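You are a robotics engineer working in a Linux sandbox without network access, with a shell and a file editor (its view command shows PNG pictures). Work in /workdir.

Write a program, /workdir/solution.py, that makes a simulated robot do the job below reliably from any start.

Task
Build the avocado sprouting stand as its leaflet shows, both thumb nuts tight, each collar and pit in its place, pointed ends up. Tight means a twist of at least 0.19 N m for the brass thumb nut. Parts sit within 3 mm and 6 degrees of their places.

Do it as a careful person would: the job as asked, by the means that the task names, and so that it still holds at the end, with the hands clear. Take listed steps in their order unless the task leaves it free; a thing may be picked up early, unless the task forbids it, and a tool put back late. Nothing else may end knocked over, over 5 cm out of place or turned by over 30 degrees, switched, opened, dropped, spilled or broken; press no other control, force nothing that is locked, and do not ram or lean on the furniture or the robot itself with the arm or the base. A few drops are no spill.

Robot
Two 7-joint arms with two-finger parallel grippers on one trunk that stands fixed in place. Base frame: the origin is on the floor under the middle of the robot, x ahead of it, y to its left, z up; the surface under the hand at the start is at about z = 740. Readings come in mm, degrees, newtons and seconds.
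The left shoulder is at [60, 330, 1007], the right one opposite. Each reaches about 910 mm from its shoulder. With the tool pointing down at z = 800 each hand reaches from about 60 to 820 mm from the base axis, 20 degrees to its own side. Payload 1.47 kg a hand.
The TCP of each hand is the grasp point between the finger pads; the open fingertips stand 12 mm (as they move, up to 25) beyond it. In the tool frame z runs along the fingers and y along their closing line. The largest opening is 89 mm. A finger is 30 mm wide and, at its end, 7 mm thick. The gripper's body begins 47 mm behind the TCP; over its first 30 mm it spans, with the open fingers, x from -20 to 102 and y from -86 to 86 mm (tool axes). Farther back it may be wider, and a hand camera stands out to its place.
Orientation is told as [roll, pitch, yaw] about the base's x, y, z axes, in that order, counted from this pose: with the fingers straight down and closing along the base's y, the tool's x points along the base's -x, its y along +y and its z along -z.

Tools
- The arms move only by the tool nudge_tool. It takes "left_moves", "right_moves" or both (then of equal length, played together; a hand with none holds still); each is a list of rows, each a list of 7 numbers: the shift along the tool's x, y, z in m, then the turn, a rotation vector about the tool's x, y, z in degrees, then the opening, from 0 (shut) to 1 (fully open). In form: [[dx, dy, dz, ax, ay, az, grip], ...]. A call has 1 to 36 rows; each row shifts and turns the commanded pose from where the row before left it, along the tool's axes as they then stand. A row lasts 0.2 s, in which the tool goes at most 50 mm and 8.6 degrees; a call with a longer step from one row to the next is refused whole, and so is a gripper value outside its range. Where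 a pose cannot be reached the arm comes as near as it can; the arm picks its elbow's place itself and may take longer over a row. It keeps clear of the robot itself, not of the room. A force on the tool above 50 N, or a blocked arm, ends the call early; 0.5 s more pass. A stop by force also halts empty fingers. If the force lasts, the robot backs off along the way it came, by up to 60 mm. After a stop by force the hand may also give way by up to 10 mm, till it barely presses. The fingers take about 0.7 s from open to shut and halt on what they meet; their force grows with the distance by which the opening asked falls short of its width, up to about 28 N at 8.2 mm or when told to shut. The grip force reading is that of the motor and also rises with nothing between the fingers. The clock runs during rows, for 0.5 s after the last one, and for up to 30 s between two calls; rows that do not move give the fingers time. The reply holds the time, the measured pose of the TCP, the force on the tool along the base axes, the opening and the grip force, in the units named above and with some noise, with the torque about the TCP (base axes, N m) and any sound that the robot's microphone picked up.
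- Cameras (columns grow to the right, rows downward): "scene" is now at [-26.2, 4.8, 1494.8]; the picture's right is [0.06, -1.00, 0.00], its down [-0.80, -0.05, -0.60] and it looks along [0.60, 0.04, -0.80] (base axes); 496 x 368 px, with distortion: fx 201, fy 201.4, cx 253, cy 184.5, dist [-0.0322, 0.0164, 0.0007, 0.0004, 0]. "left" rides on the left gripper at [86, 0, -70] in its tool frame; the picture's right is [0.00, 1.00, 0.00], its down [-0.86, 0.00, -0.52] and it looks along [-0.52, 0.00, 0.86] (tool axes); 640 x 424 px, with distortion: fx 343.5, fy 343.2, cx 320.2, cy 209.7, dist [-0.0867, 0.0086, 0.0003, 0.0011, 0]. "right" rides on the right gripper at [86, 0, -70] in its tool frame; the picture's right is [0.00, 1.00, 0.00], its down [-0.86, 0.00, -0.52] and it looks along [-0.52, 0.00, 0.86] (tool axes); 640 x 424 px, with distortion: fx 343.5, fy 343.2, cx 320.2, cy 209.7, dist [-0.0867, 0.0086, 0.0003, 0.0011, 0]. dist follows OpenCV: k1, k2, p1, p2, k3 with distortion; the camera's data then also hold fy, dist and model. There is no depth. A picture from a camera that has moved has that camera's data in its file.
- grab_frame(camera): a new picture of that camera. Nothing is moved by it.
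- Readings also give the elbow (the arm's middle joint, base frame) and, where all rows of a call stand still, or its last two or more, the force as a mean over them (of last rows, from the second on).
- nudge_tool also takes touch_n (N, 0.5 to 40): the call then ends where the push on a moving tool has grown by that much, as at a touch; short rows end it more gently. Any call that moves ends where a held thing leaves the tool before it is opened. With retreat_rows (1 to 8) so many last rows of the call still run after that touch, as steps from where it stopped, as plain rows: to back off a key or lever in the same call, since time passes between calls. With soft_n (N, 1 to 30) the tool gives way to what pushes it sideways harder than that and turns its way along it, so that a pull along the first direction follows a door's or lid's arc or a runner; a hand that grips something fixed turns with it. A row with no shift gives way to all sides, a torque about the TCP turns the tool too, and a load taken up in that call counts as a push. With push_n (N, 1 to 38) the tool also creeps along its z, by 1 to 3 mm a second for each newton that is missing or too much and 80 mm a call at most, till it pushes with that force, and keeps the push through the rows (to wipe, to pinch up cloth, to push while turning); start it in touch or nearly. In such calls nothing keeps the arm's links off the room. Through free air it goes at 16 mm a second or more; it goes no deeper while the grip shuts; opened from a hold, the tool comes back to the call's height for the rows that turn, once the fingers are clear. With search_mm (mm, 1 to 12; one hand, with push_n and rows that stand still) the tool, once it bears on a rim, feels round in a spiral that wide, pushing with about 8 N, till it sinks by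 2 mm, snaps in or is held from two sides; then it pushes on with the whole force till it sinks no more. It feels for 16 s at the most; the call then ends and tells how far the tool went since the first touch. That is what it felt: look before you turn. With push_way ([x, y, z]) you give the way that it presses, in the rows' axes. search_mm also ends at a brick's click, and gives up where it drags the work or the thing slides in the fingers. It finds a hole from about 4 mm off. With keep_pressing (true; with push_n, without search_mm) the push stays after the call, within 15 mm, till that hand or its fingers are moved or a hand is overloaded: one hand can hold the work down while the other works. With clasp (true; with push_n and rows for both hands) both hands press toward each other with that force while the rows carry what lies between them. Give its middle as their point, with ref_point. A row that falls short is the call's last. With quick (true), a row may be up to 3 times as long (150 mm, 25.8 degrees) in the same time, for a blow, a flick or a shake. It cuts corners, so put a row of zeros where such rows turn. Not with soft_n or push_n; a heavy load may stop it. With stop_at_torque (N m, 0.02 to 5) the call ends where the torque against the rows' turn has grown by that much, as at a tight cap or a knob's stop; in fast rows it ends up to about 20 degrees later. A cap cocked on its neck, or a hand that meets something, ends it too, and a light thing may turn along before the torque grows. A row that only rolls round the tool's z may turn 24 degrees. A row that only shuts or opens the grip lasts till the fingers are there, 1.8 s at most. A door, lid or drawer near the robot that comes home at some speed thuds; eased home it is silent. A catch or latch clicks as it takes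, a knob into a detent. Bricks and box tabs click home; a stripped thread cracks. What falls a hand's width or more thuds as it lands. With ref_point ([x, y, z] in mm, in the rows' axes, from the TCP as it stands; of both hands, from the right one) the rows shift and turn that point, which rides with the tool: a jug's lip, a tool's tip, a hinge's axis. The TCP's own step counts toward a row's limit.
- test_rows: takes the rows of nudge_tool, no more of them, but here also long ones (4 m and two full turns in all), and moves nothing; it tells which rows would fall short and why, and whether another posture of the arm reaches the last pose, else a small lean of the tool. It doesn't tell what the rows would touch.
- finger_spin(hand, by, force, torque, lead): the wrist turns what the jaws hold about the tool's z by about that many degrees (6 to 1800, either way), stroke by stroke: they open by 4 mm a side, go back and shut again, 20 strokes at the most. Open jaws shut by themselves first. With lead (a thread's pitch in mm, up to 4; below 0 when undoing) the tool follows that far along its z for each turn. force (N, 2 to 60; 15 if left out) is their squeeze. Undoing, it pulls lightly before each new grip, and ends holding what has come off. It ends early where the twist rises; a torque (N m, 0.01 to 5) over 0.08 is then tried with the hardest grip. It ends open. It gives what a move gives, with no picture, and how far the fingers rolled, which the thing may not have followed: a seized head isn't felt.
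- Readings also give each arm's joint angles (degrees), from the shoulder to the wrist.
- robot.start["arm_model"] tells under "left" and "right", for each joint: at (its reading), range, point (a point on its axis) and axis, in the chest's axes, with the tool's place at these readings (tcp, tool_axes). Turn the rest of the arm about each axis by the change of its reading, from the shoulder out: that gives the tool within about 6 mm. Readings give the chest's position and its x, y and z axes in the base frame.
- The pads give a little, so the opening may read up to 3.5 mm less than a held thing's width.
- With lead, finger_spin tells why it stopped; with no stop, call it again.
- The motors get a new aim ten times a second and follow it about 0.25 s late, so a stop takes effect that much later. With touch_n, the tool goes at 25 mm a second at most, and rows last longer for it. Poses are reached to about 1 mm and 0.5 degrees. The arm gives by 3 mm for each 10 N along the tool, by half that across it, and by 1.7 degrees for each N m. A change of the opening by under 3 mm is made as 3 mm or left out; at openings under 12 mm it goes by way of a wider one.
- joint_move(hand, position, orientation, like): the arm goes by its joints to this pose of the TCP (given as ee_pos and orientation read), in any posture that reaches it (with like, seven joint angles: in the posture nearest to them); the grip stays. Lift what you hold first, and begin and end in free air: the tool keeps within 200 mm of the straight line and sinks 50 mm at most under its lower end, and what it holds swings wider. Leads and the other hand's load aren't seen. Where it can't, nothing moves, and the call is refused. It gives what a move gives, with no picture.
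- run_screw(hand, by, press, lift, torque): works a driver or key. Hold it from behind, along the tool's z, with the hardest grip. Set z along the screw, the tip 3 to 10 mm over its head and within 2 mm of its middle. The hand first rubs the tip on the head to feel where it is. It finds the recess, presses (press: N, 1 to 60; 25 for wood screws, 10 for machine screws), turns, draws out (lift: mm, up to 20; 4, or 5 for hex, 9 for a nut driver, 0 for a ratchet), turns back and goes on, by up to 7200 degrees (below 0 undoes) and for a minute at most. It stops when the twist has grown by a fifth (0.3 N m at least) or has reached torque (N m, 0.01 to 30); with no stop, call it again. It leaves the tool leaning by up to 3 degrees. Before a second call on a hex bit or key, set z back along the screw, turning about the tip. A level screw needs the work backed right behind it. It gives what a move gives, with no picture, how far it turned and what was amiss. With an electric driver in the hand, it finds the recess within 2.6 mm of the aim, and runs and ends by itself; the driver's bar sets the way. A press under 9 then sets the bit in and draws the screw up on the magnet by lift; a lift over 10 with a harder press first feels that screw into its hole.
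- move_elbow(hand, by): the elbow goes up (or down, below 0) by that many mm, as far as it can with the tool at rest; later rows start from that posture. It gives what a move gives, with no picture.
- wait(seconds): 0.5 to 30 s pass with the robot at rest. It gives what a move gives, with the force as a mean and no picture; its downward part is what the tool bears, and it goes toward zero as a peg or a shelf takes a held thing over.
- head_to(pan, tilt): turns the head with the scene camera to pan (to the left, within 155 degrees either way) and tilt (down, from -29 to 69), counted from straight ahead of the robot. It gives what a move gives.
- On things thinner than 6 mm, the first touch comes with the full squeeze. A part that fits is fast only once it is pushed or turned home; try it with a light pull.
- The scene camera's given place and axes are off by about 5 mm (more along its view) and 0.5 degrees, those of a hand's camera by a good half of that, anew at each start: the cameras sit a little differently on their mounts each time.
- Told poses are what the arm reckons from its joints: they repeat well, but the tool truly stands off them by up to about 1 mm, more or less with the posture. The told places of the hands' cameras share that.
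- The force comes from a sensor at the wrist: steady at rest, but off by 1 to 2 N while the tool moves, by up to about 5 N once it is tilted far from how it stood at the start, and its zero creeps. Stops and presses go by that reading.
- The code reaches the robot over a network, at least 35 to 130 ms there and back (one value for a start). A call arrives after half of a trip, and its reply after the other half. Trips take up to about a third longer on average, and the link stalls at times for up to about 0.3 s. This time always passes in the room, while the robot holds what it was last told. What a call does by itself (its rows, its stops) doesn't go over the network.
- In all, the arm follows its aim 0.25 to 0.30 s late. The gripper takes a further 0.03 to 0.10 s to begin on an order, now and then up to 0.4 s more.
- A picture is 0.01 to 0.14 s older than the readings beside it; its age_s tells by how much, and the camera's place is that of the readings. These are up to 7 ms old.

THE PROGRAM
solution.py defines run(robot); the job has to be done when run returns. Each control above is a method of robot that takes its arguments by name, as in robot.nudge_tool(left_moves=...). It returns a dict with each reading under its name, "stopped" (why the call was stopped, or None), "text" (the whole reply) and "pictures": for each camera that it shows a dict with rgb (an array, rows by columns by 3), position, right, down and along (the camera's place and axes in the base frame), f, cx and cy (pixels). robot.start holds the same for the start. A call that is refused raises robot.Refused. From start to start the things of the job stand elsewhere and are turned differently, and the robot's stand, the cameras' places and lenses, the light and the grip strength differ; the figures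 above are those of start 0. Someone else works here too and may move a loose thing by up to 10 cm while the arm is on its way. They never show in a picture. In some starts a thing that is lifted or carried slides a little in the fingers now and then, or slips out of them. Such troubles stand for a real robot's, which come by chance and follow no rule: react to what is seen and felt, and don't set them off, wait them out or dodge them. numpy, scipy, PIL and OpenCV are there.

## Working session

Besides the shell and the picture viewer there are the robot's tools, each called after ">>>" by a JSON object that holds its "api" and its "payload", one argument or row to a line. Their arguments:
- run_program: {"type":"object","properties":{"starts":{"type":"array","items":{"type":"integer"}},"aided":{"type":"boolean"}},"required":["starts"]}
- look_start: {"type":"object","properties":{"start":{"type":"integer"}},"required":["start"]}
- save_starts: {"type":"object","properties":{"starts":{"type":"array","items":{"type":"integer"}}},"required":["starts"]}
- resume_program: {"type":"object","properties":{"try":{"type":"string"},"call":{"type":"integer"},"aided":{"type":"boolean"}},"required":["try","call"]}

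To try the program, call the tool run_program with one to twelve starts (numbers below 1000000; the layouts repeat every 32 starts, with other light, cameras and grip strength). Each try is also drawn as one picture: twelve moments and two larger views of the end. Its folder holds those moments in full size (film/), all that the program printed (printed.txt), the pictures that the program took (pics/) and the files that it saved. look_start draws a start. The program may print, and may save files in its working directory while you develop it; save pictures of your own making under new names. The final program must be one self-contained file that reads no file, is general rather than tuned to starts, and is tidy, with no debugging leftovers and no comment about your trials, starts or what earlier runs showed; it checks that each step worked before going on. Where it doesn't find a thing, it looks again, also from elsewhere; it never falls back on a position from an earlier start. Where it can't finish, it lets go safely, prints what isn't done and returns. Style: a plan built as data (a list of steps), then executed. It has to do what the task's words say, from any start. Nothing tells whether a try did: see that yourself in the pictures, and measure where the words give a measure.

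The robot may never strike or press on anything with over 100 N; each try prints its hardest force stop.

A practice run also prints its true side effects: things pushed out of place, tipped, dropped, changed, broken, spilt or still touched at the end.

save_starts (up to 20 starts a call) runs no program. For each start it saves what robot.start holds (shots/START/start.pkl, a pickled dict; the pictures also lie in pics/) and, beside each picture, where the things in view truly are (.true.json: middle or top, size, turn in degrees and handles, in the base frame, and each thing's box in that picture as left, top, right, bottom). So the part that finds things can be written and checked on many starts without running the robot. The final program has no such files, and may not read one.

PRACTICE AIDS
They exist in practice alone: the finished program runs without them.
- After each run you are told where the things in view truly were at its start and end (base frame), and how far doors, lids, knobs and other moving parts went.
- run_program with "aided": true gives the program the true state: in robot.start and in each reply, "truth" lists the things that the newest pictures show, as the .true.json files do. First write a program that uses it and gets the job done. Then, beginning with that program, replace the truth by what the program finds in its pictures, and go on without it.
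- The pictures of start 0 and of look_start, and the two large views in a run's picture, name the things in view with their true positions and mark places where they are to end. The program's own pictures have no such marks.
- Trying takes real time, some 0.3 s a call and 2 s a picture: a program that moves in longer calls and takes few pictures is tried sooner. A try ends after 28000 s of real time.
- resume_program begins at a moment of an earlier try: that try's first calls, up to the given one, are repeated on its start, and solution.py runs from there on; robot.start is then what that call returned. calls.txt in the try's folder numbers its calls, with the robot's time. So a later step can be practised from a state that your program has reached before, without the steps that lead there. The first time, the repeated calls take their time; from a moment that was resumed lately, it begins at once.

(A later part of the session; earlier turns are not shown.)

```bash
cd /workdir && cat src/40_finding.py src/50_hand.py
```

```text
# ---------------------------------------------------------------- finding things

BOARD_YAWS = np.arange(0, 180, 4)
SEEN = 0.9


def second(pair):
    return pair[1]


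def best_of(fits, least):
    """A list with the best pose, if its merit is enough."""
    return [pose for pose, merit in sorted(fits, key=second)[-1:] if merit > least]


class Views:
    """A set of pictures, laid out over a stretch of the table to find things in."""

    CELL = 3.0

    def __init__(self, pictures, xs=(250, 1010), ys=(-600, 660), screens=()):
        self.pictures, self.screens = pictures, screens
        self.masks = [picture.clear.copy() for picture in pictures]
        self.spots = np.stack(np.meshgrid(np.arange(*xs, self.CELL), np.arange(*ys, self.CELL), indexing="ij"), -1)
        self.allowed = np.ones(self.spots.shape[:2], bool)

    def table_top(self):
        """The corners of the table's top, which is the widest grey stretch in view."""
        total, weight = self.level("table", TABLE)
        labels, _ = ndimage.label(ndimage.binary_opening(total > 0.6 * weight + 0.1, iterations=4))
        widest = labels == np.bincount(labels[labels > 0], minlength=2).argmax()
        if widest.sum() < 1000:
            raise Trouble("the table's top is not in view")
        return cv2.convexHull(self.spots[widest].astype(np.float32))[:, 0]

    def keep_within(self, corners, margin):
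        along = unit(np.roll(corners, -1, 0) - corners)
        apart = self.spots[:, :, None] - corners
        self.allowed &= (along[:, 0] * apart[..., 1] - along[:, 1] * apart[..., 0]).min(2) > margin

    def keep_off(self, pose, xs, ys):
        x, y, _ = moved(inverse(pose), np.dstack([self.spots, np.full(self.spots.shape[:2], TABLE)])).transpose(2, 0, 1)
        self.allowed &= (x < xs[0]) | (x > xs[1]) | (y < ys[0]) | (y > ys[1])

    def hide(self, pieces):
        """Leave out what these pieces cover."""
        for picture, mask in zip(self.pictures, self.masks):
            mask[picture.cover(pieces, 2)] = 0

    def level(self, layer, z):
        """A layer's mean over the pictures as if all lay at height z, and where it is seen at all."""
        points = np.dstack([self.spots, np.full(self.spots.shape[:2], z)])
        total, count = np.zeros((2,) + points.shape[:2], np.float32)
        for picture, mask in zip(self.pictures, self.masks):
            pixels = picture.pixels(points)
            seen = picture.sample(mask, pixels)
            total += seen * picture.sample(picture.layer(layer), pixels)
            count += seen
        weight = np.minimum(count, 2)
        return total / np.maximum(count, 1e-3) * weight, weight

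    def fill(self, level, halves, yaw, band):
        """At each spot the layer's mean within a disc or rectangle there, or else in a band around it."""
        halves = np.atleast_1d(halves)
        steps = np.arange(-int(np.linalg.norm(halves + 10) / self.CELL), int(np.linalg.norm(halves + 10) / self.CELL) + 1)
        q = np.abs(np.dstack(np.meshgrid(steps, steps, indexing="ij")) * self.CELL @ rotation((0, 0, yaw))[:2, :2])
        beyond = np.linalg.norm(q, axis=2) - halves[0] if len(halves) == 1 else (q - halves).max(2)
        kernel = ((beyond > 3) & (beyond < 10) if band else beyond < -2).astype(np.float32)
        total, weight = (cv2.filter2D(part, -1, kernel / kernel.sum(), borderType=cv2.BORDER_CONSTANT) for part in level)
        return (total + 0.1 * band) / (weight + 0.2)

    def guesses(self, layer, slices, foot, count, yaws=(0,)):
        """The likeliest places of a thing with these level cuts that rests at this height, each as (score, pose)."""
        levels = [self.level(layer, foot + z) for z, _ in slices]
        scores = np.array([np.min([self.fill(level, halves, yaw, False) for level, (_, halves) in zip(levels, slices)], 0)
                           - self.fill(levels[-1], slices[-1][1], yaw, True) for yaw in yaws])
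        best, turn = scores.max(0) * self.allowed, scores.argmax(0)
        found = []
        while len(found) < count and best.max() > 0.15:
            at = np.unravel_index(best.argmax(), best.shape)
            found.append((float(best[at]), flat(*self.spots[at], foot, yaws[turn[at]])))
            best[np.linalg.norm(self.spots - self.spots[at], axis=2) < max(1.6 * np.min(slices[0][1]), 0.5 * np.max(slices[0][1]))] = 0
        return found

    def mean(self, layer, points):
        """A layer's mean at each point over the pictures that show it."""
        pixels = [picture.pixels(points) for picture in self.pictures]
        seen = np.array([p.sample(mask, at) for p, mask, at in zip(self.pictures, self.masks, pixels)])
        values = np.array([p.sample(p.layer(layer), at) for p, at in zip(self.pictures, pixels)])
        return (seen * values).sum(0) / (seen.sum(0) + 0.2)

    def unscreened(self, edge_sets, picture, pose):
        """A thing's edges, but for those that other things screen from the camera."""
        points = moved(pose, np.vstack([edges.points for edges in edge_sets]))
        sight = (points + np.arange(8, 260, 5.0)[:, None, None] * unit(picture.eye - points)).reshape(-1, 3)
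        x, y, z = np.ascontiguousarray(sight.T)
        free = np.ones(len(sight), bool)
        for thing in self.screens:
            for solid, (low, high) in zip(thing.kind.solids, thing.bounds()):
                near = (x > low[0] - 2) & (x < high[0] + 2) & (y > low[1] - 2) & (y < high[1] + 2) & (z < high[2] + 2)
                if near.any():
                    free[near] &= solid.distances(sight[near], thing.pose) > 2
        free = free.reshape(-1, max(len(points), 1)).all(0)[:len(points)]
        ends = np.cumsum([len(edges.points) for edges in edge_sets])
        return [edges.where(keep) for edges, keep in zip(edge_sets, np.split(free, ends))]

    def fitting(self, kind, edges_of, pose, spread):
        """A fit of a thing near a pose, in the nearest pictures that show it; spread is in the robot's axes."""
        middle = moved(pose, (0, 0, kind.middle))

        def place(x):
            trial = frame(middle) @ offset(x) @ frame(-middle) @ pose
            return trial if kind.sides else frame(trial[:3, 3], swing(pose[:3, 2], trial[:3, 2]) @ pose[:3, :3])

        showing = [i for i, p in enumerate(self.pictures) if p.sample(p.clear, p.pixels(moved(pose, kind.cloud))).mean() > 0.1]
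        showing = sorted(showing or [0], key=lambda i: np.linalg.norm(self.pictures[i].eye - middle))[:5]
        return Fit([self.pictures[i] for i in showing], lambda picture, at: self.unscreened(edges_of(picture, at), picture, at),
                   place, spread, [self.masks[i] for i in showing])

    def fit(self, kind, pose, spread=(10, 10, 0.3, 0.01, 0.01, 10), reaches=(8, 4, 2)):
        """Fit a thing's outline near a pose. Gives the pose and the share of edges that agree."""
        fit = self.fitting(kind, kind.outline, pose, spread).follow(reaches)
        return fit.pose, fit.agreement

    def measure(self, kind, pose, spread):
        """Like fit, but finely, by all of the thing's edges."""
        fit = self.fitting(kind, kind.all_edges, pose, spread).pin_down()
        return fit.pose, fit.agreement

    def study(self, kind, pose, spread):
        """First fit, then measure. Gives the pose and its merit, which reaches SEEN if the thing is there."""
        rough, by_colour = self.fit(kind, pose, spread, (12, 6, 3, 2))
        pose, by_edges = self.measure(kind, rough if by_colour > 0.3 else pose, np.minimum(spread, 1.5))
        return pose, by_edges + (by_colour if by_colour > 0.12 else 0.0)

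    def as_supposed(self, kind, pose):
        """Study a thing with its height and lean as supposed, unless it clearly looks otherwise."""
        tight, free = (self.study(kind, pose, spread) for spread in ((3, 3, 0.02, 0.02, 0.02, 4), (5, 5, 6, 8, 8, 8)))
        return free if free[1] > tight[1] + 0.1 else tight

    def find(self, kind, foot=TABLE, count=1, yaws=(0,), least=0.24, **fitting):
        """The poses of up to so many upright things of a kind, as far as their outlines bear them out."""
        fits = []
        for score, guess in self.guesses(kind.layer, kind.slices, foot, count + 3, yaws):
            turns = (0, 30, 60) if kind.sides == 4 else (0,)
            pose, agreement = max((self.fit(kind, guess @ flat(0, 0, 0, yaw), **fitting) for yaw in turns), key=second)
            fits.append((pose, score * math.sqrt(agreement)))
        found = []
        for pose, merit in sorted(fits, key=second, reverse=True):
            if merit > least and all(gap(pose, other) > kind.width - 4 for other in found):
                found.append(pose)
        return found[:count]

    def facing(self, kind, pose):
        """A board's pose, turned end for end if its stake hole lies on the other side."""

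        def contrast(trial):
            hole, around = (self.mean("dark", moved(trial, ring(radius, kind.height, STAKE_SPOT, 12))) for radius in (2, 6.5))
            return np.abs(hole - np.median(around)).mean()

        return max((pose, pose @ flat(0, 0, 0, 180)), key=contrast)

    def find_leaflet(self):
        return self.find(LEAFLET, yaws=np.arange(-110, -69, 2), spread=(30, 30, 0.3, 0.01, 0.01, 10), reaches=(24, 12, 6, 3), least=0.1)

    def find_base(self):
        return [self.facing(BASE, pose) for pose in self.find(BASE, yaws=BOARD_YAWS, spread=(10, 10, 1, 0.01, 0.01, 10))]

    def find_rail(self):
        """The rail may lie aslant on other things."""
        fits = [self.fit(RAIL, guess @ frame(turn=rotation((roll, 0, 0))), (10, 10, 10, 10, 10, 10), (12, 6, 3, 2))
                for _, guess in self.guesses(RAIL.layer, RAIL.slices, TABLE + 10, 2, BOARD_YAWS) for roll in (0, -20, 20)]
        return [self.facing(RAIL, pose) for pose in best_of(fits, 0.4)]

    def find_rack(self):
        """The rack is told by the two pits that stand in it."""
        pits = self.find(PITS["bare"], TABLE + RACK_SEATS["bare"][2], 3)
        guesses = [flat(*pit[:2, 3], TABLE, heading(other[:3, 3] - pit[:3, 3])) @ frame((-RACK_SEATS["bare"][0], 0, 0))
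                   for pit in pits for other in pits if 50 < gap(pit, other) < 70]
        return best_of([self.fit(RACK, guess) for guess in guesses], 0.3)

    def lying_poses(self, kind):
        """Where a part may be lying on its side, each as (pose, merit); a pit's shoot and root tell which way it points."""
        pit = kind.layer == "pit"
        halves = 16 if pit else (np.ptp(kind.pieces[0][0][:, 2]) / 2, max(kind.width / 2, 4.5))
        fits = []
        for score, guess in self.guesses(kind.layer, [(kind.width / 2, halves)], TABLE, 3, (0,) if pit else BOARD_YAWS):
            yaws = range(0, 360, 45) if pit else (0, 180)
            if len(kind.solids) > 3:
                belly = moved(guess, (0, 0, PIT_BELLY))
                root, stem = (np.linspace(*np.sort(solid.corners[[0, -1], 2]), 12)[2:, None] - PIT_BELLY for solid in kind.solids[3:5])
                yaws = [max(range(0, 360, 3), key=lambda yaw: 2 * self.mean("stem", belly + stem * compass(yaw)).sum()
                            + self.mean("root", belly + root * compass(yaw)).sum())]
            pose, agreement = max((self.fit(kind, guess @ flat(0, 0, 0, yaw) @ kind.lying(), (10, 10, 3, 8, 8, 8)) for yaw in yaws), key=second)
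            fits.append((pose, score * agreement))
        return fits

    def which_way(self, kind, pose):
        """How much better a part's ends look at this pose than they would if it were reversed."""
        ends = moved(pose, [ring(2, z, count=6) for z in (0, kind.height)])
        if kind is NUT:
            up = [(picture.eye - ends[0, 0]) @ pose[:3, 2] > 0 for picture in self.pictures]
            holes = [np.mean(p.sample(p.layer("black"), p.pixels(ends[int(top)]))) for p, top in zip(self.pictures, up)]
            return float(np.mean([(0.3 - hole) * (1 if top else -1) for hole, top in zip(holes, up)]))
        return 0.0

    def find_anyhow(self, kind, *supposed):
        """The best of all ways in which a part may have come to rest, as (pose, merit)."""
        poses = list(supposed)
        if kind is RAIL:
            poses += self.find_rail()
        else:
            poses += best_of(self.lying_poses(kind), 0.1)
            poses += self.find(kind, least=0.15) if kind.stands or kind is POST else []
        fits = [(np.eye(4), 0.0)]
        for pose in poses:
            ways = [pose] if kind is RAIL or tilt(pose) < 45 < kind.height else [pose, kind.reversed(pose)]
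            if len(ways) == 2 and tilt(pose) < 45:
                ways[1] = shifted(ways[1], (kind.height - 2 * kind.middle) * UP)
            ways = [self.study(kind, way, (3, 3, 0.3, 0.3, 0.3, 4)) for way in ways]
            fits.append(self.as_supposed(kind, max(ways, key=lambda way: way[1] + self.which_way(kind, way[0]))[0]))
        return max(fits, key=second)
# ---------------------------------------------------------------- one arm


class Hand:
    """An arm with its gripper and camera."""

    def __init__(self, link, name, side):
        self.link, self.name, self.side = link, name, side
        self.shoulder = np.array([60.0, 330.0 * side, 1007.0])
        self.mount = np.zeros(9)
        self.rest = frame((412, 330 * side, 1046), tool_turn(180, 31))
        self.parking = frame((340, 470 * side, 1070), tool_turn(180 + 20 * side, 15))
        self.seats = []
        self.aim = self.pose
        self.asked = FULL_OPENING
        self.part = None
        self.hold = None
        self.origin = None
        self.strained = False
        self.way_out = None

    def reading(self, name):
        return self.link.reply[f"{self.name}_{name}"]

    @property
    def told(self):
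        turn = Rotation.from_euler("xyz", self.reading("orientation"), degrees=True).as_matrix()
        return frame(self.reading("ee_pos"), turn @ TOOL_DOWN)

    @property
    def pose(self):
        return shifted(self.told, self.mount[6:])

    @property
    def opening(self):
        return float(self.reading("gripper_width"))

    @property
    def force(self):
        return np.array(self.reading("ft_force"), float)

    @property
    def joints(self):
        return np.array(self.reading("joint angles"), float)

    def pad(self):
        """The middle between the pads in the tool's frame, with y across them and z as far down as may be."""
        down = unit(-self.pose[2, :3] * (1, 0, 1))
        return frame((0, 0, finger_reach(self.opening) - 10), np.array([np.cross((0, 1, 0), down), (0, 1, 0), down]).T)

    def cramped(self):
        """Whether the elbow has wandered so far that a joint may run out of travel."""
        return self.strained or bool((np.abs(self.joints[[0, 2, 4]]) > (100, 100, 60)).any())

    def wrist(self, tool):
        flange = tool[:3, 3] - WRIST_BACK * tool[:3, 2]
        inward = unit((self.shoulder - flange) * (1, 1, 0))
        lean = tool[:3, 2] - UP
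        return flange + WRIST_ASIDE * (inward - lean * (inward @ tool[:3, 2]) / max(1 - tool[2, 2], 0.1))

    def spare_reach(self, tool):
        return ARM_SPAN - float(np.linalg.norm(self.wrist(tool) - self.shoulder))

    def bearing(self, tool):
        return heading(tool[:3, 3] - WRIST_BACK * tool[:3, 2] - self.shoulder)

    def twist(self, tool):
        """About where the last joint stands at this pose; it ends near 175 degrees either way."""
        return wrap(tool_angles(tool[:3, :3])[0] - self.bearing(tool) - 180)

    def within_reach(self, tool, spare=8.0):
        """The pose, drawn toward the shoulder as far as the arm's length demands."""
        for _ in range(4):
            lack = spare - self.spare_reach(tool)
            if lack <= 0.2:
                break
            tool = shifted(tool, 1.05 * lack * unit((self.shoulder - self.wrist(tool)) * (1, 1, 0)))
        return tool

    def clear_of_shoulder(self, tool):
        outward = (tool[:3, 3] - WRIST_BACK * tool[:3, 2] - self.shoulder) * (1, 1, 0)
        return shifted(tool, max(0.0, 240 - np.linalg.norm(outward)) * unit(outward))

    def through(self, corners):
        return [pose for a, b in zip(corners, corners[1:]) if np.abs(a - b).max() > 1e-3 for pose in self.line(a, b)] or corners[-1:]

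    def line(self, start, end, stride=45.0, count=None):
        """Poses from start to end, turning the way that the last joint allows."""
        a, b = tool_angles(start[:3, :3]), tool_angles(end[:3, :3])
        around = self.twist(end) - self.twist(start) + wrap(self.bearing(end) - self.bearing(start))
        b[0] = a[0] + (wrap(b[0] - a[0]) if abs(wrap(b[0] - a[0])) < 20 else around)
        shift = end[:3, 3] - start[:3, 3]
        count = count or math.ceil(max(1, np.linalg.norm(shift) / stride, np.linalg.norm(b - a) / 8))
        return [frame(start[:3, 3] + shift * k, tool_turn(*(a + (b - a) * k))) for k in np.arange(1, count + 1) / count]

    def rows(self, path, start=None):
        rows, last = [], self.aim if start is None else start
        grip = float(np.clip(self.asked / FULL_OPENING, 0, 1))
        for pose in path:
            step = inverse(last) @ pose
            count = math.ceil(max(np.linalg.norm(step[:3, 3]) / 49, np.linalg.norm(rotation_vector(step[:3, :3])) / 8.5, 0.5))
            for k in range(1, count + 1):
                nearer = pose if k == count else last @ frame(step[:3, 3] / (count - k + 1),
                                                              rotation(rotation_vector(step[:3, :3]) / (count - k + 1)))
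                piece = inverse(last) @ nearer
                rows.append([*map(float, piece[:3, 3] / 1000), *map(float, rotation_vector(piece[:3, :3])), grip])
                last, step = nearer, inverse(nearer) @ pose
        return rows

    def play(self, path, **options):
        """Send the tool through the poses. Gives why it was stopped, or None."""
        rows = self.rows(path)
        for first in range(0, len(rows), 36):
            stopped = self.link.call("nudge_tool", **{f"{self.name}_moves": rows[first:first + 36]}, **options)["stopped"]
            if stopped:
                break
        way = unit((path[-1] - [self.aim, *path][-2])[:3, 3]) * bool(stopped)
        reached = shifted(path[-1], way * (way @ (self.pose - path[-1])[:3, 3]))
        miss = as_six(inverse(reached) @ self.pose)
        near = np.linalg.norm(miss[:3]) < 5 and np.linalg.norm(miss[3:]) < 2
        self.aim = reached @ offset(0.4 * miss) if near else self.pose
        return stopped

    def reset(self):
        """Go to the resting pose in a posture that leaves the wrist room to turn either way."""
        self.link.call("joint_move", hand=self.name, position=self.rest[:3, 3].tolist(), orientation=[0, 31, 180],
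                       like=[0, -50, 0, 155, 0, 44, 0])
        self.aim, self.strained = self.pose, False

    def move(self, goal, stride=45.0, **options):
        return self.play(self.line(self.aim, goal, stride), **options)

    def set_opening(self, width):
        self.asked = float(np.clip(width, 0, FULL_OPENING))
        self.link.call("nudge_tool", **{f"{self.name}_moves": self.rows([self.aim] * 2)})

    def picture(self):
        data = self.link.robot.grab_frame(camera=self.name)["pictures"][self.name]
        picture = Picture(data, self.mount, self.told, self.opening)
        self.seats.append(as_six(inverse(self.told) @ picture.told))
        picture.told_tool = picture.told @ inverse(offset(np.median(self.seats, 0)))
        if self.part:
            self.part.pose = picture.tool @ self.hold
        return picture


class Link:
    """The robot, with its latest readings."""

    def __init__(self, robot):
        self.robot = robot
        self.reply = robot.start

    def call(self, control, **arguments):
        try:
            self.reply = getattr(self.robot, control)(**arguments)
        except self.robot.Refused as refusal:
            raise Trouble(f"{control} was refused: {refusal}") from refusal
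        return self.reply
```

```bash
cd /workdir && cat src/60_scene.py src/70_planning.py
```

```text
# ---------------------------------------------------------------- what stands where


class Thing:
    """Something on the table; a part has a goal in the base's frame once it is built in."""

    def __init__(self, kind, pose):
        self.kind, self.pose = kind, pose
        self.goal = None
        self.doubtful = False
        self.bounded = None

    @property
    def movable(self):
        return self.goal is None and self.kind.width > 0 and self.kind is not BASE

    def bounds(self):
        """The lowest and highest corner of a box around each of its solids."""
        if self.bounded is not self.pose:
            corners = [moved(self.pose, solid.corners) for solid in self.kind.solids]
            self.boxes, self.bounded = [(points.min(0), points.max(0)) for points in corners], self.pose
        return self.boxes


class Scene:
    def __init__(self):
        self.things = []
        self.mirages = []
        self.base = None
        self.table = None

    def add(self, kind, pose):
        self.things.append(Thing(kind, pose))
        return self.things[-1]

    def loose(self, kind):
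        return [thing for thing in self.things if thing.kind is kind and thing.goal is None]

    def set_base(self, pose):
        """Take a new measure of the base; all that is built in goes with it."""
        change = pose @ inverse(self.base.pose)
        for thing in self.things:
            if thing.goal is not None:
                thing.pose = change @ thing.pose
        self.base.pose = pose

    @contextlib.contextmanager
    def filled(self, places):
        """The scene as it will be once these places are filled."""
        things, self.things = self.things, list(self.things)
        for place in places:
            for part in self.loose(place.kind)[:1]:
                self.things.remove(part)
            self.add(place.kind, self.base.pose @ place.goal).goal = place.goal
        try:
            yield
        finally:
            self.things = things

    def distances(self, points, without=None, within=25.0):
        """How far the points keep from each thing that is near them."""
        x, y, z = np.ascontiguousarray(points.T)
        least, most = points.min(0) - within, points.max(0) + within
        result = {}
        for thing in self.things:
            for solid, (low, high) in zip(thing.kind.solids, thing.bounds()) if thing is not without else ():
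                if (high > least).all() and (low < most).all():
                    near = ((z < high[2] + within) & (x > low[0] - within) & (x < high[0] + within)
                            & (y > low[1] - within) & (y < high[1] + within))
                    if near.any():
                        result[thing] = min(result.get(thing, within), solid.distance(points[near], thing.pose))
        return result

    def clearance(self, points, without=None):
        return min([points[:, 2].min() - TABLE, 25.0, *self.distances(points, without).values()])

    def inland(self, points):
        """How far the points keep from the table's edge."""
        return min(cv2.pointPolygonTest(self.table, tuple(map(float, point[:2])), True) for point in points)

    def neighbours(self, poses, without):
        """The loose parts near any of these poses, the nearest first."""
        near = self.distances(np.array([pose[:3, 3] + 30 * UP for pose in poses]), without, 130.0)
        return sorted((thing for thing, distance in near.items() if thing.movable and distance < 130), key=near.get)

    def views(self, pictures, subject, reach=150):
        """The pictures, for finding a thing near where it is known to be."""
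        own = (BASE, RAIL) if subject is self.base else ()
        screens = [thing for thing in self.things if thing is not subject and gap(thing.pose, subject.pose) < 400
                   and not (thing.kind in own and thing.goal is not None)]
        return Views(pictures, *[(middle - reach, middle + reach) for middle in subject.pose[:2, 3]], screens)

    def built(self, kind):
        return [thing for thing in self.things if thing.kind is kind and thing.goal is not None]

    def missing(self, kind):
        return STOCK.get(kind, 1) - sum(thing.kind is kind for thing in self.things)

    def incomplete(self):
        return any(self.missing(kind) > 0 for kind in STOCK)

    def chart(self, pictures):
        """The pictures, for finding things on the table's top in front of the leaflet."""
        views = Views(pictures)
        if self.base is None:
            self.table = views.table_top()
        views.keep_within(self.table, -15)
        for pose in views.find_leaflet() if self.missing(LEAFLET) else ():
            self.add(LEAFLET, pose)
        for leaflet in self.loose(LEAFLET):
            views.hide(LEAFLET.shape(leaflet.pose))
            views.keep_off(leaflet.pose, (-215, 215), (15, 400))
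        return views

    def take_stock(self, pictures, fallen=False):
        """Find all that is not known yet, also on its side if it may have fallen. Gives the new parts."""
        views, known = self.chart(pictures), len(self.things)
        for thing in self.things:
            if thing.kind is not REST:
                views.hide(thing.kind.shape(thing.pose))

        def note(kind, search):
            for pose in search(self.missing(kind)) if self.missing(kind) > 0 else ():
                if not any(other.kind is kind and gap(pose, other.pose) < 15 for other in self.mirages):
                    self.add(kind, pose)
                    if kind is not RACK:
                        views.hide(kind.shape(pose))

        def in_rack(kind, seat):
            return best_of([Views(pictures).fit(kind, rack.pose @ frame(RACK_SEATS[seat])) for rack in self.loose(RACK)], 0.3)

        note(RAIL, lambda count: views.find_rail())
        note(POST, lambda count: views.find(POST, TABLE + HOLDER_FLOOR, count))
        posts = [post.pose for post in self.loose(POST)]
        if len(posts) == 2 and gap(*posts) < 65:
            note(HOLDER, lambda count: [flat(*(posts[0] + posts[1])[:2, 3] / 2, TABLE, heading(posts[1][:3, 3] - posts[0][:3, 3]))])
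        note(RACK, lambda count: views.find_rack())
        for name in ("bare", "sprouted"):
            note(PITS[name], lambda count: in_rack(PITS[name], name))
        note(STAKE, lambda count: in_rack(STAKE, "stake"))
        for rack in self.loose(RACK):
            views.hide(RACK.shape(rack.pose))
        note(PITS["leafy"], lambda count: best_of(views.lying_poses(PITS["leafy"]), 0.2))
        for kind in COLLARS.values():
            note(kind, lambda count: views.find(kind))
        note(NUT, lambda count: views.find(NUT, count=count))
        note(REST, lambda count: views.find(REST, yaws=BOARD_YAWS))
        note(VASE, lambda count: views.find(VASE, count=count))
        for kind in STOCK if fallen else ():
            note(kind, lambda count: best_of([views.find_anyhow(kind)], 0.6))
        return [thing for thing in self.things[known:] if thing.movable]
# ---------------------------------------------------------------- planning


def grip_on(kind, pitch, along=0.0, lying=False):
    """The tool's pose in a part's frame when it holds the part with this pitch."""
    cos, sin = math.cos(math.radians(pitch)), abs(math.sin(math.radians(pitch)))
    aside = -np.clip(pitch / 4, -7, 7) if kind.height < 30 else 0.0
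    if lying:
        along += math.copysign(max(0.0, 10 * sin + 15 * cos + 0.5 - kind.width / 2), pitch)
    turn = tool_turn(0, pitch)
    return frame((along, 0, kind.low + 10 * cos + (15 - abs(aside)) * sin) - turn @ (aside, 0, finger_reach(kind.width) - 10), turn)


def pinch_on(kind, pitch, aside, inset):
    """Like grip_on, with the part's middle this far from the pads' centre line and from their end."""
    turn = tool_turn(0, pitch)
    return frame((0, 0, kind.middle) - turn @ (aside, 0, finger_reach(kind.width) - 1.5 - inset), turn)


def either_way(sizes):
    return [value for size in sizes for value in sorted({size, -size}, reverse=True)]


def cheapest(options):
    return min(filter(None, options), key=lambda option: option.cost, default=None)


class Stance:
    """One way for a hand to be at a part: the tool's pose, how wide the fingers are and which way they leave."""

    def __init__(self, cost, turn, tool, opening, way):
        self.cost, self.turn, self.tool, self.opening, self.way = cost, turn, tool, opening, way


class Move:
    """How one hand takes a part up and sets it down, in its place (final) or on the table."""

    def __init__(self, part, goal, hand, grip, pick, place, cost):
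        self.part, self.goal, self.hand, self.grip, self.pick, self.place, self.cost = part, goal, hand, grip, pick, place, cost
        self.final = True


class Planner:
    EASY = 60.0
    HOPELESS = 170.0

    def __init__(self, scene, hands):
        self.scene, self.hands = scene, hands

    def rise(self, part, pose):
        """How far a part has to go up from a pose to be free."""
        cloud = moved(pose, part.kind.cloud)
        return next((z for z in range(10, 130, 4) if self.scene.clearance(cloud + z * UP, part) > 8), 130)

    def in_the_way(self, part, pose):
        """The loose parts that lie in or over a part's room at this pose."""
        cloud = moved(pose, part.kind.cloud) + np.arange(8, 90, 8)[:, None, None] * UP
        return [thing for thing, distance in self.scene.distances(cloud.reshape(-1, 3), part).items()
                if distance < -1 and thing.movable and thing.pose[2, 3] > pose[2, 3] - thing.kind.width
                and not (part.kind is RAIL and thing.kind in COLLARS.values())]

    def crowding(self, part, pose, tool, opening, way):
        """What it costs to bring the gripper this way to this pose."""
        points = moved(tool, gripper_cloud(round(opening))) + np.array([0, 12, 30, 60])[:, None, None] * way
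        room = [3 * (points[0, :, 2].min() - TABLE - 1)]
        if room[0] > 0.5:
            room += [distance - 2 * (thing.goal is None and distance < 12)
                     for thing, distance in self.scene.distances(points.reshape(-1, 3), part, 12.0).items()]
        if part.kind is PITS["leafy"]:
            room.append(part.kind.solids[-1].distance(points.reshape(-1, 3), pose))
        if part.kind.height > 60:
            room.append(part.kind.solids[-1 - (part.kind is PITS["leafy"])].distance(
                points[:, -len(GRIPPER_BODY):].reshape(-1, 3), pose) + 4)
        if min(room) < 0.5 or self.scene.clearance(moved(tool, gripper_cloud(round(part.kind.width))), part) < -0.6:
            return math.inf
        return sum((12 - distance) ** 2 / 10 + 20 / distance - 20 / 12 for distance in room if distance < 12)

    def stance(self, hand, part, pose, grip, turns, rise, limit):
        """The best stance among these turns about the part's axis that costs less than limit, or None."""
        options = []
        for turn in turns:
            tool = pose @ flat(0, 0, 0, turn) @ grip
            slant = angle_between(tool[:3, 2], -UP)
            if slant < (82 if tool[2, 3] > TABLE + 150 else 72):
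                spare, twist = hand.spare_reach(shifted(tool, rise * UP)), abs(hand.twist(tool))
                if spare > 4 and twist < (150 if slant < 25 else 110):
                    options.append(((slant / 12) ** 2 + (twist / 60) ** 2 + 60 / spare, turn, tool))
        best = None
        for effort, turn, tool in sorted(options, key=lambda option: option[0]):
            for room, narrowness in ((22, 0), (12, 3)):
                for way in (UP, -tool[:3, 2])[:1 + (tool[2, 2] > -0.99)]:
                    if effort + narrowness < limit - 0.5:
                        cost = effort + narrowness + self.crowding(part, pose, tool, part.kind.width + room, way)
                        if cost < limit:
                            best, limit = Stance(cost, turn, tool, part.kind.width + room, way), cost
        return best

    def grips(self, part):
        """The grips on a part, each with the turns about its axis in which it may be used and a cost of its own."""
        kind = part.kind
        if kind is RAIL:
            return [(flat(0, 0, 0, turn) @ grip_on(kind, pitch, along), (0,), abs(along) / 4)
                    for along in (0, 20, -20, 39, -39) for pitch in (0, 15, -15) for turn in (0, 180)]
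        lean = tilt(part.pose)
        turns = range(0, 360, 90 if kind.sides else 10 if 45 < lean < 135 else 15)
        if kind.layer == "pit":
            pitches = (60, 50, 70, 40, 80) if lean > 45 else (40, 50, 60, 70) if kind is PITS["leafy"] else (0, 10, 20, 30, 40)
            return [(pinch_on(kind, pitch, -np.sign(pitch) * (15 - inset), inset), turns, cost)
                    for inset, cost in ((2.7, 0), (1.2, 20), (-0.3, 50)) for pitch in either_way(pitches)]
        if lean > 45 and kind.height < 30:
            pitches = (150, 145, 125, 120) if lean > 135 else (55, 60, 35, 30)
            return [(pinch_on(kind, pitch, aside, 3.0), turns, abs(aside)) for aside in either_way((0, 4, 8, 11)) for pitch in either_way(pitches)]
        pitches = (0, 10, 20, 30, 40) if lean < 45 else (80, 70, 90) if kind is STAKE else (60, 50, 70, 40, 80)
        return [(grip_on(kind, pitch, lying=lean > 45), turns, 0.0) for pitch in either_way(pitches)]

    def transfer(self, part, goal, upright_tool=False, limit=HOPELESS):
        """The best way to take a part from where it is to a goal with one hand, or None."""
        if self.in_the_way(part, part.pose) or self.in_the_way(part, goal):
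            return None
        rises = self.rise(part, part.pose), self.rise(part, goal)
        best = None
        for grip, turns, cost in self.grips(part):
            for hand in self.hands if grip[2, 2] < -0.999 or not upright_tool else ():
                pick = self.stance(hand, part, part.pose, grip, turns, rises[0], limit - cost)
                place = pick and self.stance(hand, part, goal, grip, turns, rises[1], limit - cost - pick.cost)
                if place:
                    best = Move(part, goal, hand, grip, pick, place, cost + pick.cost + place.cost)
                    limit = best.cost
        return best

    def can_be_taken(self, part, limit=HOPELESS):
        rise = self.rise(part, part.pose)
        return not self.in_the_way(part, part.pose) and any(
            self.stance(hand, part, part.pose, grip, turns, rise, limit - cost)
            for grip, turns, cost in self.grips(part) for hand in self.hands)

    def free_spots(self, part, shun=()):
        """Poses on the open table, far from those to shun, where a part can be set down; the roomiest first."""
        poses = [flat(0, 0, 0, heading(part.pose[:, 0]))]
        if not part.kind.stands or tilt(part.pose) > 135:
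            poses = [flat(0, 0, 0, yaw) @ part.kind.lying() for yaw in range(0, 360, 45)]
        lift = TURNING_ROOM if tilt(part.pose) > 45 and part.kind.height < 30 else 0.0
        spots = []
        for x in range(360, 721, 40):
            for y in range(-400, 401, 40):
                for pose in poses if all(gap(frame((x, y, 0)), other) > 150 for other in shun) else ():
                    pose = shifted(pose, (x, y, TABLE + lift))
                    cloud = moved(pose, part.kind.cloud)
                    room = min([self.scene.inland(cloud[::5]) - 30, 70, *self.scene.distances(cloud, part, 70.0).values()])
                    if room > 15:
                        spots.append((pose, room - math.hypot(x - 500, y) / 12))
        return [pose for pose, _ in sorted(spots, key=second, reverse=True)]

    def aside(self, part, shun=(), onward=lambda: 0.0):
        """A move to a free spot on the table, with the cost of going on from there."""
        start, found = part.pose, []
        for spot in self.free_spots(part, shun)[:120] if self.can_be_taken(part) else ():
            part.pose = spot
            rest = onward()
            part.pose = start
            move = rest is not None and self.transfer(part, spot)
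            if move:
                move.final, move.cost = False, move.cost + rest + 20
                found.append(move)
                if move.cost < self.EASY or len(found) > 5:
                    break
        return cheapest(found)

    def unblocked(self, parts, own_move, places=()):
        """The best move that one of these parts has or, if it has no good one, the move of a part that is in its way."""
        best = cheapest(map(own_move, parts))
        for part in parts if not best or best.cost > 2 * self.EASY else ():
            for other in self.scene.neighbours((part.pose, *places), part)[:4]:
                self.scene.things.remove(other)
                freed = own_move(part)
                self.scene.things.append(other)
                if freed and (not best or freed.cost + 40 < best.cost):
                    best = cheapest([best, self.aside(other, (part.pose, freed.goal, self.scene.base.pose), lambda: freed.cost)])
        return best

    def next_move(self, parts, goal, upright_tool):
        """The move that best brings one of these parts nearer to the goal, straight or by way of the table."""

        def straight(part):
            move = self.transfer(part, goal, upright_tool)
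            return move and move.cost

        def own_move(part):
            if tilt(part.pose) > 135:
                return self.aside(part, onward=lambda: self.EASY / 2 if self.can_be_taken(part) else None)
            move = self.transfer(part, goal, upright_tool)
            if move and move.cost < self.EASY or self.in_the_way(part, goal):
                return move
            return cheapest([move, self.aside(part, onward=lambda: straight(part))])

        return cheapest(self.transfer(part, goal, upright_tool, self.EASY) for part in parts) or self.unblocked(parts, own_move, (goal,))

    def room_making(self, places):
        """A move for a part that the growing stand would hem in, or None."""
        base = self.scene.base
        for part in [thing for thing in self.scene.things if thing.movable]:
            first = next(index for index, place in enumerate(places) if place.kind is part.kind)

            def onward():
                with self.scene.filled(places[:first]):
                    move = self.transfer(part, base.pose @ places[first].goal, part.kind is NUT)
                return move and move.cost

            cloud = moved(part.pose, part.kind.cloud)
            if BASE.solids[0].distance(cloud, base.pose) < 90:
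                with self.scene.filled(places[:first]):
                    free = self.can_be_taken(part, self.EASY) and STAND_ROOM.distance(cloud, base.pose) > 0
                move = not free and self.unblocked([part], lambda thing: self.aside(thing, onward=onward))
                if move:
                    return move
        return None

    def route(self, hand, goal):
        """Poses that take a hand, with what it holds, to a goal over all that is in the way."""
        cloud = gripper_cloud(round(max(hand.asked, hand.opening)))
        if hand.part:
            cloud = np.vstack([cloud, moved(hand.hold, hand.part.kind.cloud)])

        def clearance(pose):
            return self.scene.clearance(moved(pose, cloud), hand.part)

        start = hand.aim
        ends = [min(16.0, clearance(pose) - 1) for pose in (start, goal)]
        lowest = max(start[2, 3], goal[2, 3])
        best = None
        for height in np.arange(lowest, max(1200, lowest + 1), 25):
            above = [hand.within_reach(shifted(pose, (height - pose[2, 3]) * UP)) for pose in (start, goal)]
            for retreat in (0, 120, -70):
                middle = shifted(hand.line(*above, count=2)[0], (-retreat, 0, 0))
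                corners = [start, above[0], hand.within_reach(hand.clear_of_shoulder(middle)), above[1], goal]
                legs = [hand.line(a, b, 15.0) for a, b in zip(corners, corners[1:])]
                slack = math.inf
                for leg, need in zip(legs, (ends[0], 16.0, 16.0, ends[1])):
                    for pose in leg:
                        slack = min(slack, clearance(pose) - need)
                        if best and slack <= best[0]:
                            break
                if not best or slack > best[0]:
                    best = slack, corners
                if slack >= 0:
                    return hand.through(corners)
        if best[0] < -12:
            raise Trouble("there is no free way for the hand")
        return hand.through(best[1])
```

```bash
cd /workdir && cat src/75_looking.py src/80_building.py src/90_plan.py
```

```text
# ---------------------------------------------------------------- getting about and looking


class Lookout:
    """Moves the hands over the table and keeps the scene up to date with their cameras."""

    def __init__(self, robot):
        self.link = Link(robot)
        self.hands = [Hand(self.link, "left", 1), Hand(self.link, "right", -1)]
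        self.scene = Scene()
        self.planner = Planner(self.scene, self.hands)
        self.shifts = itertools.cycle(((-40, 60), (40, -50), (0, 0), (-90, -40), (20, 110)))

    def lose(self, part, why):
        self.scene.things.remove(part)
        return Trouble(why)

    def check_grip(self, hand, stopped=None):
        if hand.part and (hand.opening < hand.asked + 2.5 or "left the tool" in (stopped or "")):
            part, hand.part, hand.way_out = hand.part, None, UP
            raise self.lose(part, "the part slipped out of the fingers")

    def travel(self, hand, goal):
        stopped = hand.play(self.planner.route(hand, goal))
        self.check_grip(hand, stopped)
        miss = as_six(inverse(goal) @ hand.pose)
        if stopped or np.linalg.norm(miss[:3]) > 6 or np.linalg.norm(miss[3:]) > 3:
            hand.strained = True
            raise Trouble(f"the {hand.name} hand did not get to its pose ({stopped or 'out of reach'})")

    def park(self, hand):
        if gap(hand.aim, hand.parking) > 20:
            self.travel(hand, hand.parking)

    def go(self, hand, goal):
        """Take a hand to a pose by a free way, with the other hand out of it."""
        self.park(self.hands[hand is self.hands[0]])
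        if hand.cramped() and not hand.part:
            hand.play(self.planner.route(hand, hand.rest))
            hand.reset()
        self.travel(hand, goal)

    def look_from(self, hand, tool):
        """A picture from this pose, or from as near as the arm and the things around allow."""
        hand.asked = FULL_OPENING
        tool = hand.within_reach(tool, 20)
        while self.scene.clearance(moved(tool, gripper_cloud(round(FULL_OPENING)))) < 18:
            tool = hand.within_reach(shifted(tool, 10 * UP), 20)
        self.go(hand, tool)
        return hand.picture()

    def look_around(self, hand, point, twists=(-100, 0, 100)):
        """Pictures from several sides, with the fingers over a point."""
        ahead = heading(point - hand.shoulder) + 180
        twists = sorted(twists, reverse=hand.twist(hand.aim) > 0)
        return [self.look_from(hand, frame(point, tool_turn(ahead + twist))) for twist in twists]

    def look_over(self, part):
        """Pictures of a part from several sides, by the nearer hand."""
        cloud = moved(part.pose, part.kind.cloud)
        point = np.r_[cloud[:, :2].mean(0), cloud[:, 2].max() + 60]
        return self.look_around(min(self.hands, key=lambda hand: np.linalg.norm(point - hand.shoulder)), point)

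    def overview(self, shift=(0, 0)):
        """Pictures straight down on the whole table."""
        turn = tool_turn(180, 31)
        return [self.look_from(hand, frame((x + shift[0], (y + shift[1]) * hand.side, 1150) - turn @ CAMERA_SEAT, turn))
                for hand in self.hands for x, y in ((450, 330), (740, 330), (690, 50), (450, 50))]

    def find_base(self):
        """Look over the table, from other places each time, till the stand's base shows. Gives its pose and the pictures."""
        for shift in ((0, 0), *itertools.islice(self.shifts, 3)):
            pictures = self.overview(shift)
            for pose in self.scene.chart(pictures).find_base():
                return flat(*pose[:2, 3], TABLE, heading(pose[:, 0])), pictures
        raise Trouble("the stand's base is not in sight")

    def survey(self):
        """Find the stand's base, calibrate the cameras on it and find the parts."""
        for hand in self.hands:
            hand.set_opening(FULL_OPENING)
            hand.reset()
        base, pictures = self.find_base()
        around = [picture for hand in self.hands[::-1]
                  for picture in self.look_around(hand, np.r_[base[:2, 3], 985], (-135, -45, 45, 135))]
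        base, agreement = calibrate(around + pictures[2:4] + pictures[6:8], [hand.mount for hand in self.hands], base)
        if agreement < 0.5:
            raise Trouble("the cameras' views of the base do not agree")
        for hand in self.hands:
            hand.aim = hand.pose
        for picture in pictures:
            picture.cache.pop("clear", None)
        self.scene.base = self.scene.add(BASE, Views(pictures + around).facing(BASE, base))
        self.scene.take_stock(pictures + around)

    def look_for(self, kind):
        """Look over the table again if any part is missing, and go on from other places till one of this kind is found."""
        for _ in range(3):
            if self.scene.incomplete():
                for part in self.scene.take_stock(self.overview(next(self.shifts)), fallen=True):
                    part.doubtful = True
            for part in [thing for thing in self.scene.things if thing.doubtful]:
                self.examine(part)
            if self.scene.loose(kind):
                return
        raise Trouble("the part is nowhere in sight")

    def examine(self, part):
        """Find out from close by how a part lies that may have fallen or rolled; forget it if it isn't there."""
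        pose, merit = self.scene.views(self.look_over(part), part).any_way_up(part.kind, part.pose)
        part.pose, part.doubtful = pose, False
        if merit < SEEN:
            self.scene.things.remove(part)
            self.scene.mirages.append(part)

    def look_at(self, hand, part):
        """Measure a loose part from where the hand is. Gives how far it is from where it was thought to be."""
        kind = part.kind
        leeway = 1.5 if kind is RAIL or tilt(part.pose) > 2 else 0.02
        pose, merit = self.scene.views([hand.picture()], part).study(kind, part.pose, (6, 6, leeway, leeway, leeway, 4))
        if merit < SEEN:
            raise self.lose(part, "the part is not where it was seen")
        before, part.pose = part.pose, pose
        return float(np.linalg.norm(moved(pose, (0, 0, kind.middle)) - moved(before, (0, 0, kind.middle))))

    def measure_stand(self, pictures):
        """Take a new measure of the stand. Gives whether the pictures show it near where it was."""
        base = self.scene.base
        kind = STAND if self.scene.built(RAIL) else BASE
        pose, agreement = self.scene.views(pictures, base).measure(kind, base.pose, (2, 2, 0.01, 0.01, 0.01, 0.8))
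        if agreement > 0.5:
            self.scene.set_base(pose)
        return agreement > 0.5

    def find_stand(self):
        """Look for the stand after it has been shifted."""
        base = self.scene.base
        if not self.measure_stand(self.look_over(base)):
            pose, _ = self.find_base()
            self.scene.set_base(max((pose, pose @ flat(0, 0, 0, 180)), key=lambda trial: trial[:3, 0] @ base.pose[:3, 0]))
            if not self.measure_stand(self.look_over(base)):
                raise Trouble("the stand is not in sight")

    def sits_right(self, part, pictures):
        """Whether the pictures show a built-in part in its place. Its pose is noted if they show it at all."""
        goal = self.scene.base.pose @ part.goal
        pose, merit = self.scene.views(pictures, part).as_supposed(part.kind, frame(goal[:3, 3], swing(part.pose[:3, 2], UP) @ part.pose[:3, :3]))
        middle = (0, 0, part.kind.middle)
        part.pose = pose if merit >= SEEN else part.pose
        return merit >= SEEN and np.linalg.norm(moved(pose, middle) - moved(goal, middle)) < 3 and tilt(pose) < (12 if part.kind is NUT else 5.5)

    def confirm(self, part, pictures):
        """Make sure that a part sits in its place; if it doesn't, it counts as loose again."""
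        self.measure_stand(pictures)
        if not self.sits_right(part, pictures):
            pictures = self.look_over(part)
            self.measure_stand(pictures)
            if not self.sits_right(part, pictures):
                part.goal, part.doubtful = None, True
                raise Trouble("the part does not sit right")
# ---------------------------------------------------------------- handling


def next_peck(misses):
    """Where a hole most likely is that was expected at the origin and was not hit at these spots."""
    spots = np.dstack(np.meshgrid(*[np.arange(-5, 5.1, 0.25)] * 2))
    chance = (1 + np.sum(spots ** 2, 2) / 3) ** -2.5
    for miss in misses:
        chance *= 1 - 0.85 * np.exp(-(np.linalg.norm(spots - miss, axis=2) / 0.85) ** 4)
    return spots.reshape(-1, 2)[ndimage.gaussian_filter(chance, 2.5).argmax()]


class Builder(Lookout):
    """Carries out the steps with both hands."""

    # ---- taking up

    def take(self, move):
        """Look at a part from close by, grip it and lift it."""
        hand, part, stance = move.hand, move.part, move.pick
        hand.asked = stance.opening
        self.go(hand, hand.within_reach(shifted(stance.tool, 55 * stance.way), 3))
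        if self.look_at(hand, part) > 8:
            raise Trouble("the part has shifted")
        tool = part.pose @ flat(0, 0, 0, stance.turn) @ move.grip
        hand.way_out = stance.way
        hand.move(shifted(tool, 40 * stance.way))
        if hand.move(tool, touch_n=6) and hand.pose[2, 3] > tool[2, 3] + 2:
            raise self.lose(part, "the fingers met something on the way down")
        if self.look_at(hand, part) > 4:
            raise Trouble("the part has shifted")
        hand.set_opening(part.kind.width - 10)
        if not -5 < hand.opening - part.kind.width < 3:
            hand.set_opening(stance.opening)
            raise self.lose(part, "the fingers did not close on the part")
        pad, planned = hand.pad(), inverse(move.grip)
        slip = inverse(pad) @ inverse(hand.pose) @ part.pose @ flat(0, 0, 0, stance.turn) @ move.grip @ pad
        free = float(part.kind.layer == "pit")
        hand.part, hand.way_out = part, None
        hand.hold = pad @ offset(as_six(slip) * (1, 0, 1, free, 1, free)) @ inverse(pad) @ planned
        hand.hold, _ = self.measure_hold(hand, hand.picture(), 1.5, 0.05, 0.05)
        part.pose = hand.pose @ hand.hold
        hand.origin = part.pose, stance
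        self.check_grip(hand, hand.move(shifted(hand.aim, self.planner.rise(part, part.pose) * UP), 12.0))

    def measure_hold(self, hand, picture, level, down, pitch):
        """Fit the held part to a picture of the hand's own camera, given how far it may have gone between the pads."""
        pad = hand.pad()
        egg = 10.0 if hand.part.kind is PITS["leafy"] else 1.0
        fit = Fit([picture], hand.part.kind.all_edges, lambda x: picture.tool @ pad @ offset(x) @ inverse(pad) @ hand.hold,
                  (level, 0.2, down, 0.15 * egg, pitch, 0.15 * egg)).pin_down(30)
        fit.x *= (1, 0, 1, egg > 1, 1, egg > 1)
        return inverse(picture.tool) @ fit.pose, fit.agreement

    def watch_hold(self, hand, picture):
        """Notice whether the held part has slid in the fingers."""
        kind = hand.part.kind
        sunk, agreement = self.measure_hold(hand, picture, 0.05, 5, 3)
        anyhow, better = self.measure_hold(hand, picture, 4, 5, 6)
        hold = anyhow if better > agreement + 0.06 or kind is PITS["leafy"] else sunk
        if np.linalg.norm(moved(hold, kind.cloud) - moved(hand.hold, kind.cloud), axis=1).max() > 1.5 or kind is STAKE:
            hand.hold = hold

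    # ---- setting down

    def hover(self, hand, pose, aside=0.0):
        """Carry the held part over a pose and see how it is held by now. Gives the picture."""
        rise = max(self.planner.rise(hand.part, pose), 20)
        self.go(hand, shifted(pose @ inverse(hand.hold), (-aside, 0, rise)))
        picture = hand.picture()
        self.watch_hold(hand, picture)
        return picture

    def lower(self, hand, seat, depth, push, slack=2.5):
        """Lower the held part to its seat and peck about on each rim that it meets. Gives whether it got there."""
        aim, height, misses, pivot = seat, depth, [], None
        for _ in range(16):
            tool = aim @ inverse(hand.hold)
            above = shifted(tool, (height + 4) * UP)
            corner = shifted(hand.aim, (above[2, 3] - hand.aim[2, 3]) * UP) if misses else shifted(above, (hand.aim[2, 3] - above[2, 3]) * UP)
            self.check_grip(hand, hand.play(hand.line(hand.aim, corner, 20.0) + hand.line(corner, above, 20.0)))
            self.check_grip(hand, hand.move(shifted(tool, -6 * UP), 2.0, touch_n=push))
            part = hand.pose @ hand.hold
            before, height = height, part[2, 3] - seat[2, 3]
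            if height < slack:
                return True
            if height < before - 12:
                misses, pivot = [], moved(part, (0, 0, depth - height - RAIL_THICKNESS / 2))
            misses.append(part[:2, 3] - seat[:2, 3])
            aim = shifted(seat, (*next_peck(misses), 0))
            if pivot is not None:
                aim[:3, :3] = swing(seat[:3, 2], pivot - aim[:3, 3] - height * UP) @ seat[:3, :3]
        return False

    def let_go(self, hand, stance):
        part, hand.part = hand.part, None
        part.pose = hand.pose @ hand.hold
        hand.set_opening(stance.opening)
        hand.way_out = stance.way
        self.withdraw(hand)

    def withdraw(self, hand):
        if hand.way_out is not None:
            hand.move(hand.within_reach(shifted(hand.aim, 55 * hand.way_out), 3), 20.0)
            hand.way_out = None

    def set_down(self, hand, pose, stance):
        """Put the held part on the table, or back where it came from."""
        part = hand.part
        self.hover(hand, pose)
        self.lower(hand, pose, self.planner.rise(part, pose), 3, slack=8)
        self.let_go(hand, stance)
        part.pose, part.doubtful = frame((*part.pose[:2, 3], pose[2, 3]), pose[:3, :3]), tilt(pose) > 2 or not part.kind.stands

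    def tighten(self, hand):
        """Run the held nut down its stud till the twist rises, and let go of it."""
        wrist, nut, tight = hand.joints[6], hand.part, False
        nut.pose, hand.part, hand.way_out, hand.asked = hand.pose @ hand.hold, None, UP, 50
        for _ in range(5):
            stopped = self.link.call("finger_spin", hand=hand.name, by=1800, force=25, torque=NUT_TORQUE, lead=1.0)["stopped"]
            if stopped:
                tight = "twist" in stopped
                break
        hand.aim = hand.pose
        hand.set_opening(50)
        self.withdraw(hand)
        back = (hand.joints[6] - wrist) * hand.side
        hand.play([hand.aim @ flat(0, 0, 0, back * share) for share in (0.25, 0.5, 0.75, 1)])
        if not tight:
            nut.doubtful = True
            raise Trouble("the nut does not get tight")

    def put_in(self, move, place):
        """Bring the held part into its place, let go of it and see that it sits right."""
        hand, part = move.hand, move.part

        def seat():
            return self.scene.base.pose @ place.goal @ flat(0, 0, place.thread, move.place.turn)

        for _ in range(3):
            if not self.measure_stand([self.hover(hand, seat(), 75.0 * (place.kind is RAIL))]):
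                self.scene.base.doubtful = True
                raise Trouble("the stand is not where it was")
            if self.lower(hand, seat(), place.depth, place.push, place.slack):
                break
            self.pull_out(hand)
        else:
            raise Trouble("the part does not go into its place")
        if place.thread:
            self.tighten(hand)
        else:
            self.let_go(hand, move.place)
        part.goal = place.goal
        self.confirm(part, [hand.picture()])

    def pull_out(self, hand):
        self.check_grip(hand, hand.move(shifted(hand.aim, self.planner.rise(hand.part, hand.pose @ hand.hold) * UP), 12.0))

    def recover(self):
        """Get the hands free; a part that one of them still holds goes back to where it came from."""
        for hand in self.hands:
            if hand.part:
                with contextlib.suppress(Trouble):
                    self.pull_out(hand)
                    self.set_down(hand, *hand.origin)
            if hand.part:
                hand.move(shifted(hand.aim, (TABLE - moved(hand.pose @ hand.hold, hand.part.kind.cloud)[:, 2].min() - 5) * UP), touch_n=3)
                hand.part.doubtful = True
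                self.let_go(hand, hand.origin[1])
            self.withdraw(hand)

    # ---- whole steps

    def build_in(self, place):
        """Get a part of the right kind into a place, in as many moves and attempts as that takes."""
        troubles = []
        for _ in range(16):
            try:
                if self.scene.base.doubtful:
                    self.find_stand()
                    self.scene.base.doubtful = False
                self.look_for(place.kind)
                move = self.planner.next_move(self.scene.loose(place.kind), self.scene.base.pose @ place.goal, place.kind is NUT)
                self.take(move)
                if move.final:
                    return self.put_in(move, place)
                self.set_down(move.hand, move.goal @ flat(0, 0, 0, move.place.turn), move.place)
            except Trouble as trouble:
                troubles.append(trouble)
                self.recover()
                if len(troubles) > 7 or sum(str(other) == str(trouble) for other in troubles) > 4:
                    break
        raise Trouble(troubles[-1] if troubles else "the part is never free to be put in")

    def check_all(self, places):
        """Look at the whole stand once more and put back in what has come out of its place."""
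        pictures = self.look_over(self.scene.base)
        for place in places:
            try:
                self.confirm(next(thing for thing in self.scene.things if thing.goal is place.goal), pictures)
            except Trouble:
                self.build_in(place)

    def clear_off(self):
        self.recover()
        for hand in self.hands:
            self.park(hand)
# ---------------------------------------------------------------- the plan


class Place:
    """Where a part belongs, in the base's frame.

    depth: how far it goes down from where it can first meet a rim. push: the force that ends its way down.
    slack: how near to its seat it has to get. thread: how much further it is screwed.
    """

    def __init__(self, kind, spot, depth, push, slack=2.5, thread=0.0):
        self.kind, self.goal, self.depth, self.push, self.slack, self.thread = kind, frame(spot), depth, push, slack, thread


ENDS = {"NEW": -POST_X, "IN LEAF": POST_X}
LABELS = {"NEW": -VASE_X, "SPROUTED": 0.0, "IN LEAF": VASE_X}
TOPPING = {**{f"the {name} pit": Place(kind, (x, 0, PIT_Z), 45, 3, slack=4) for (name, kind), x in zip(PITS.items(), LABELS.values())},
           "the stake": Place(STAKE, (*STAKE_SPOT, STAKE_Z), RAIL_TOP - STAKE_Z, 3, slack=4)}
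PARTS = {
    **{f"the post at the {end} end": Place(POST, (x, 0, BASE_HEIGHT - TENON), TENON, 10) for end, x in ENDS.items()},
    "the rail": Place(RAIL, (0, 0, RAIL_Z), POST_HEIGHT - POST_SHOULDER, 3),
    **{f"the thumb nut at the {end} end": Place(NUT, (x, 0, RAIL_TOP), 5, 4, thread=THREAD) for end, x in ENDS.items()},
    **{f"the vase at {label}": Place(VASE, (x, 0, VASE_Z), RAIL_TOP - VASE_Z, 5) for label, x in LABELS.items()},
    **{f"the {name} collar": Place(kind, (x, 0, COLLAR_Z), SPIGOT + 2, 5) for (name, kind), x in zip(COLLARS.items(), LABELS.values())},
    **TOPPING,
}

PLAN = [
    ("finding the base and the parts", Builder.survey, ()),
    *[(name, Builder.build_in, (place,)) for name, place in PARTS.items()],
    ("the last check", Builder.check_all, (list(TOPPING.values()),)),
]


def run(robot):
    builder = Builder(robot)
    pending = list(PLAN)
    try:
        while pending:
            _, action, arguments = pending[0]
            action(builder, *arguments)
            pending.pop(0)
        print("The stand is built.")
    except Trouble as trouble:
        print(f"Stopped because {trouble}. Not done: {', '.join(name for name, _, _ in pending)}.")
    finally:
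        with contextlib.suppress(Trouble):
            builder.clear_off()
```

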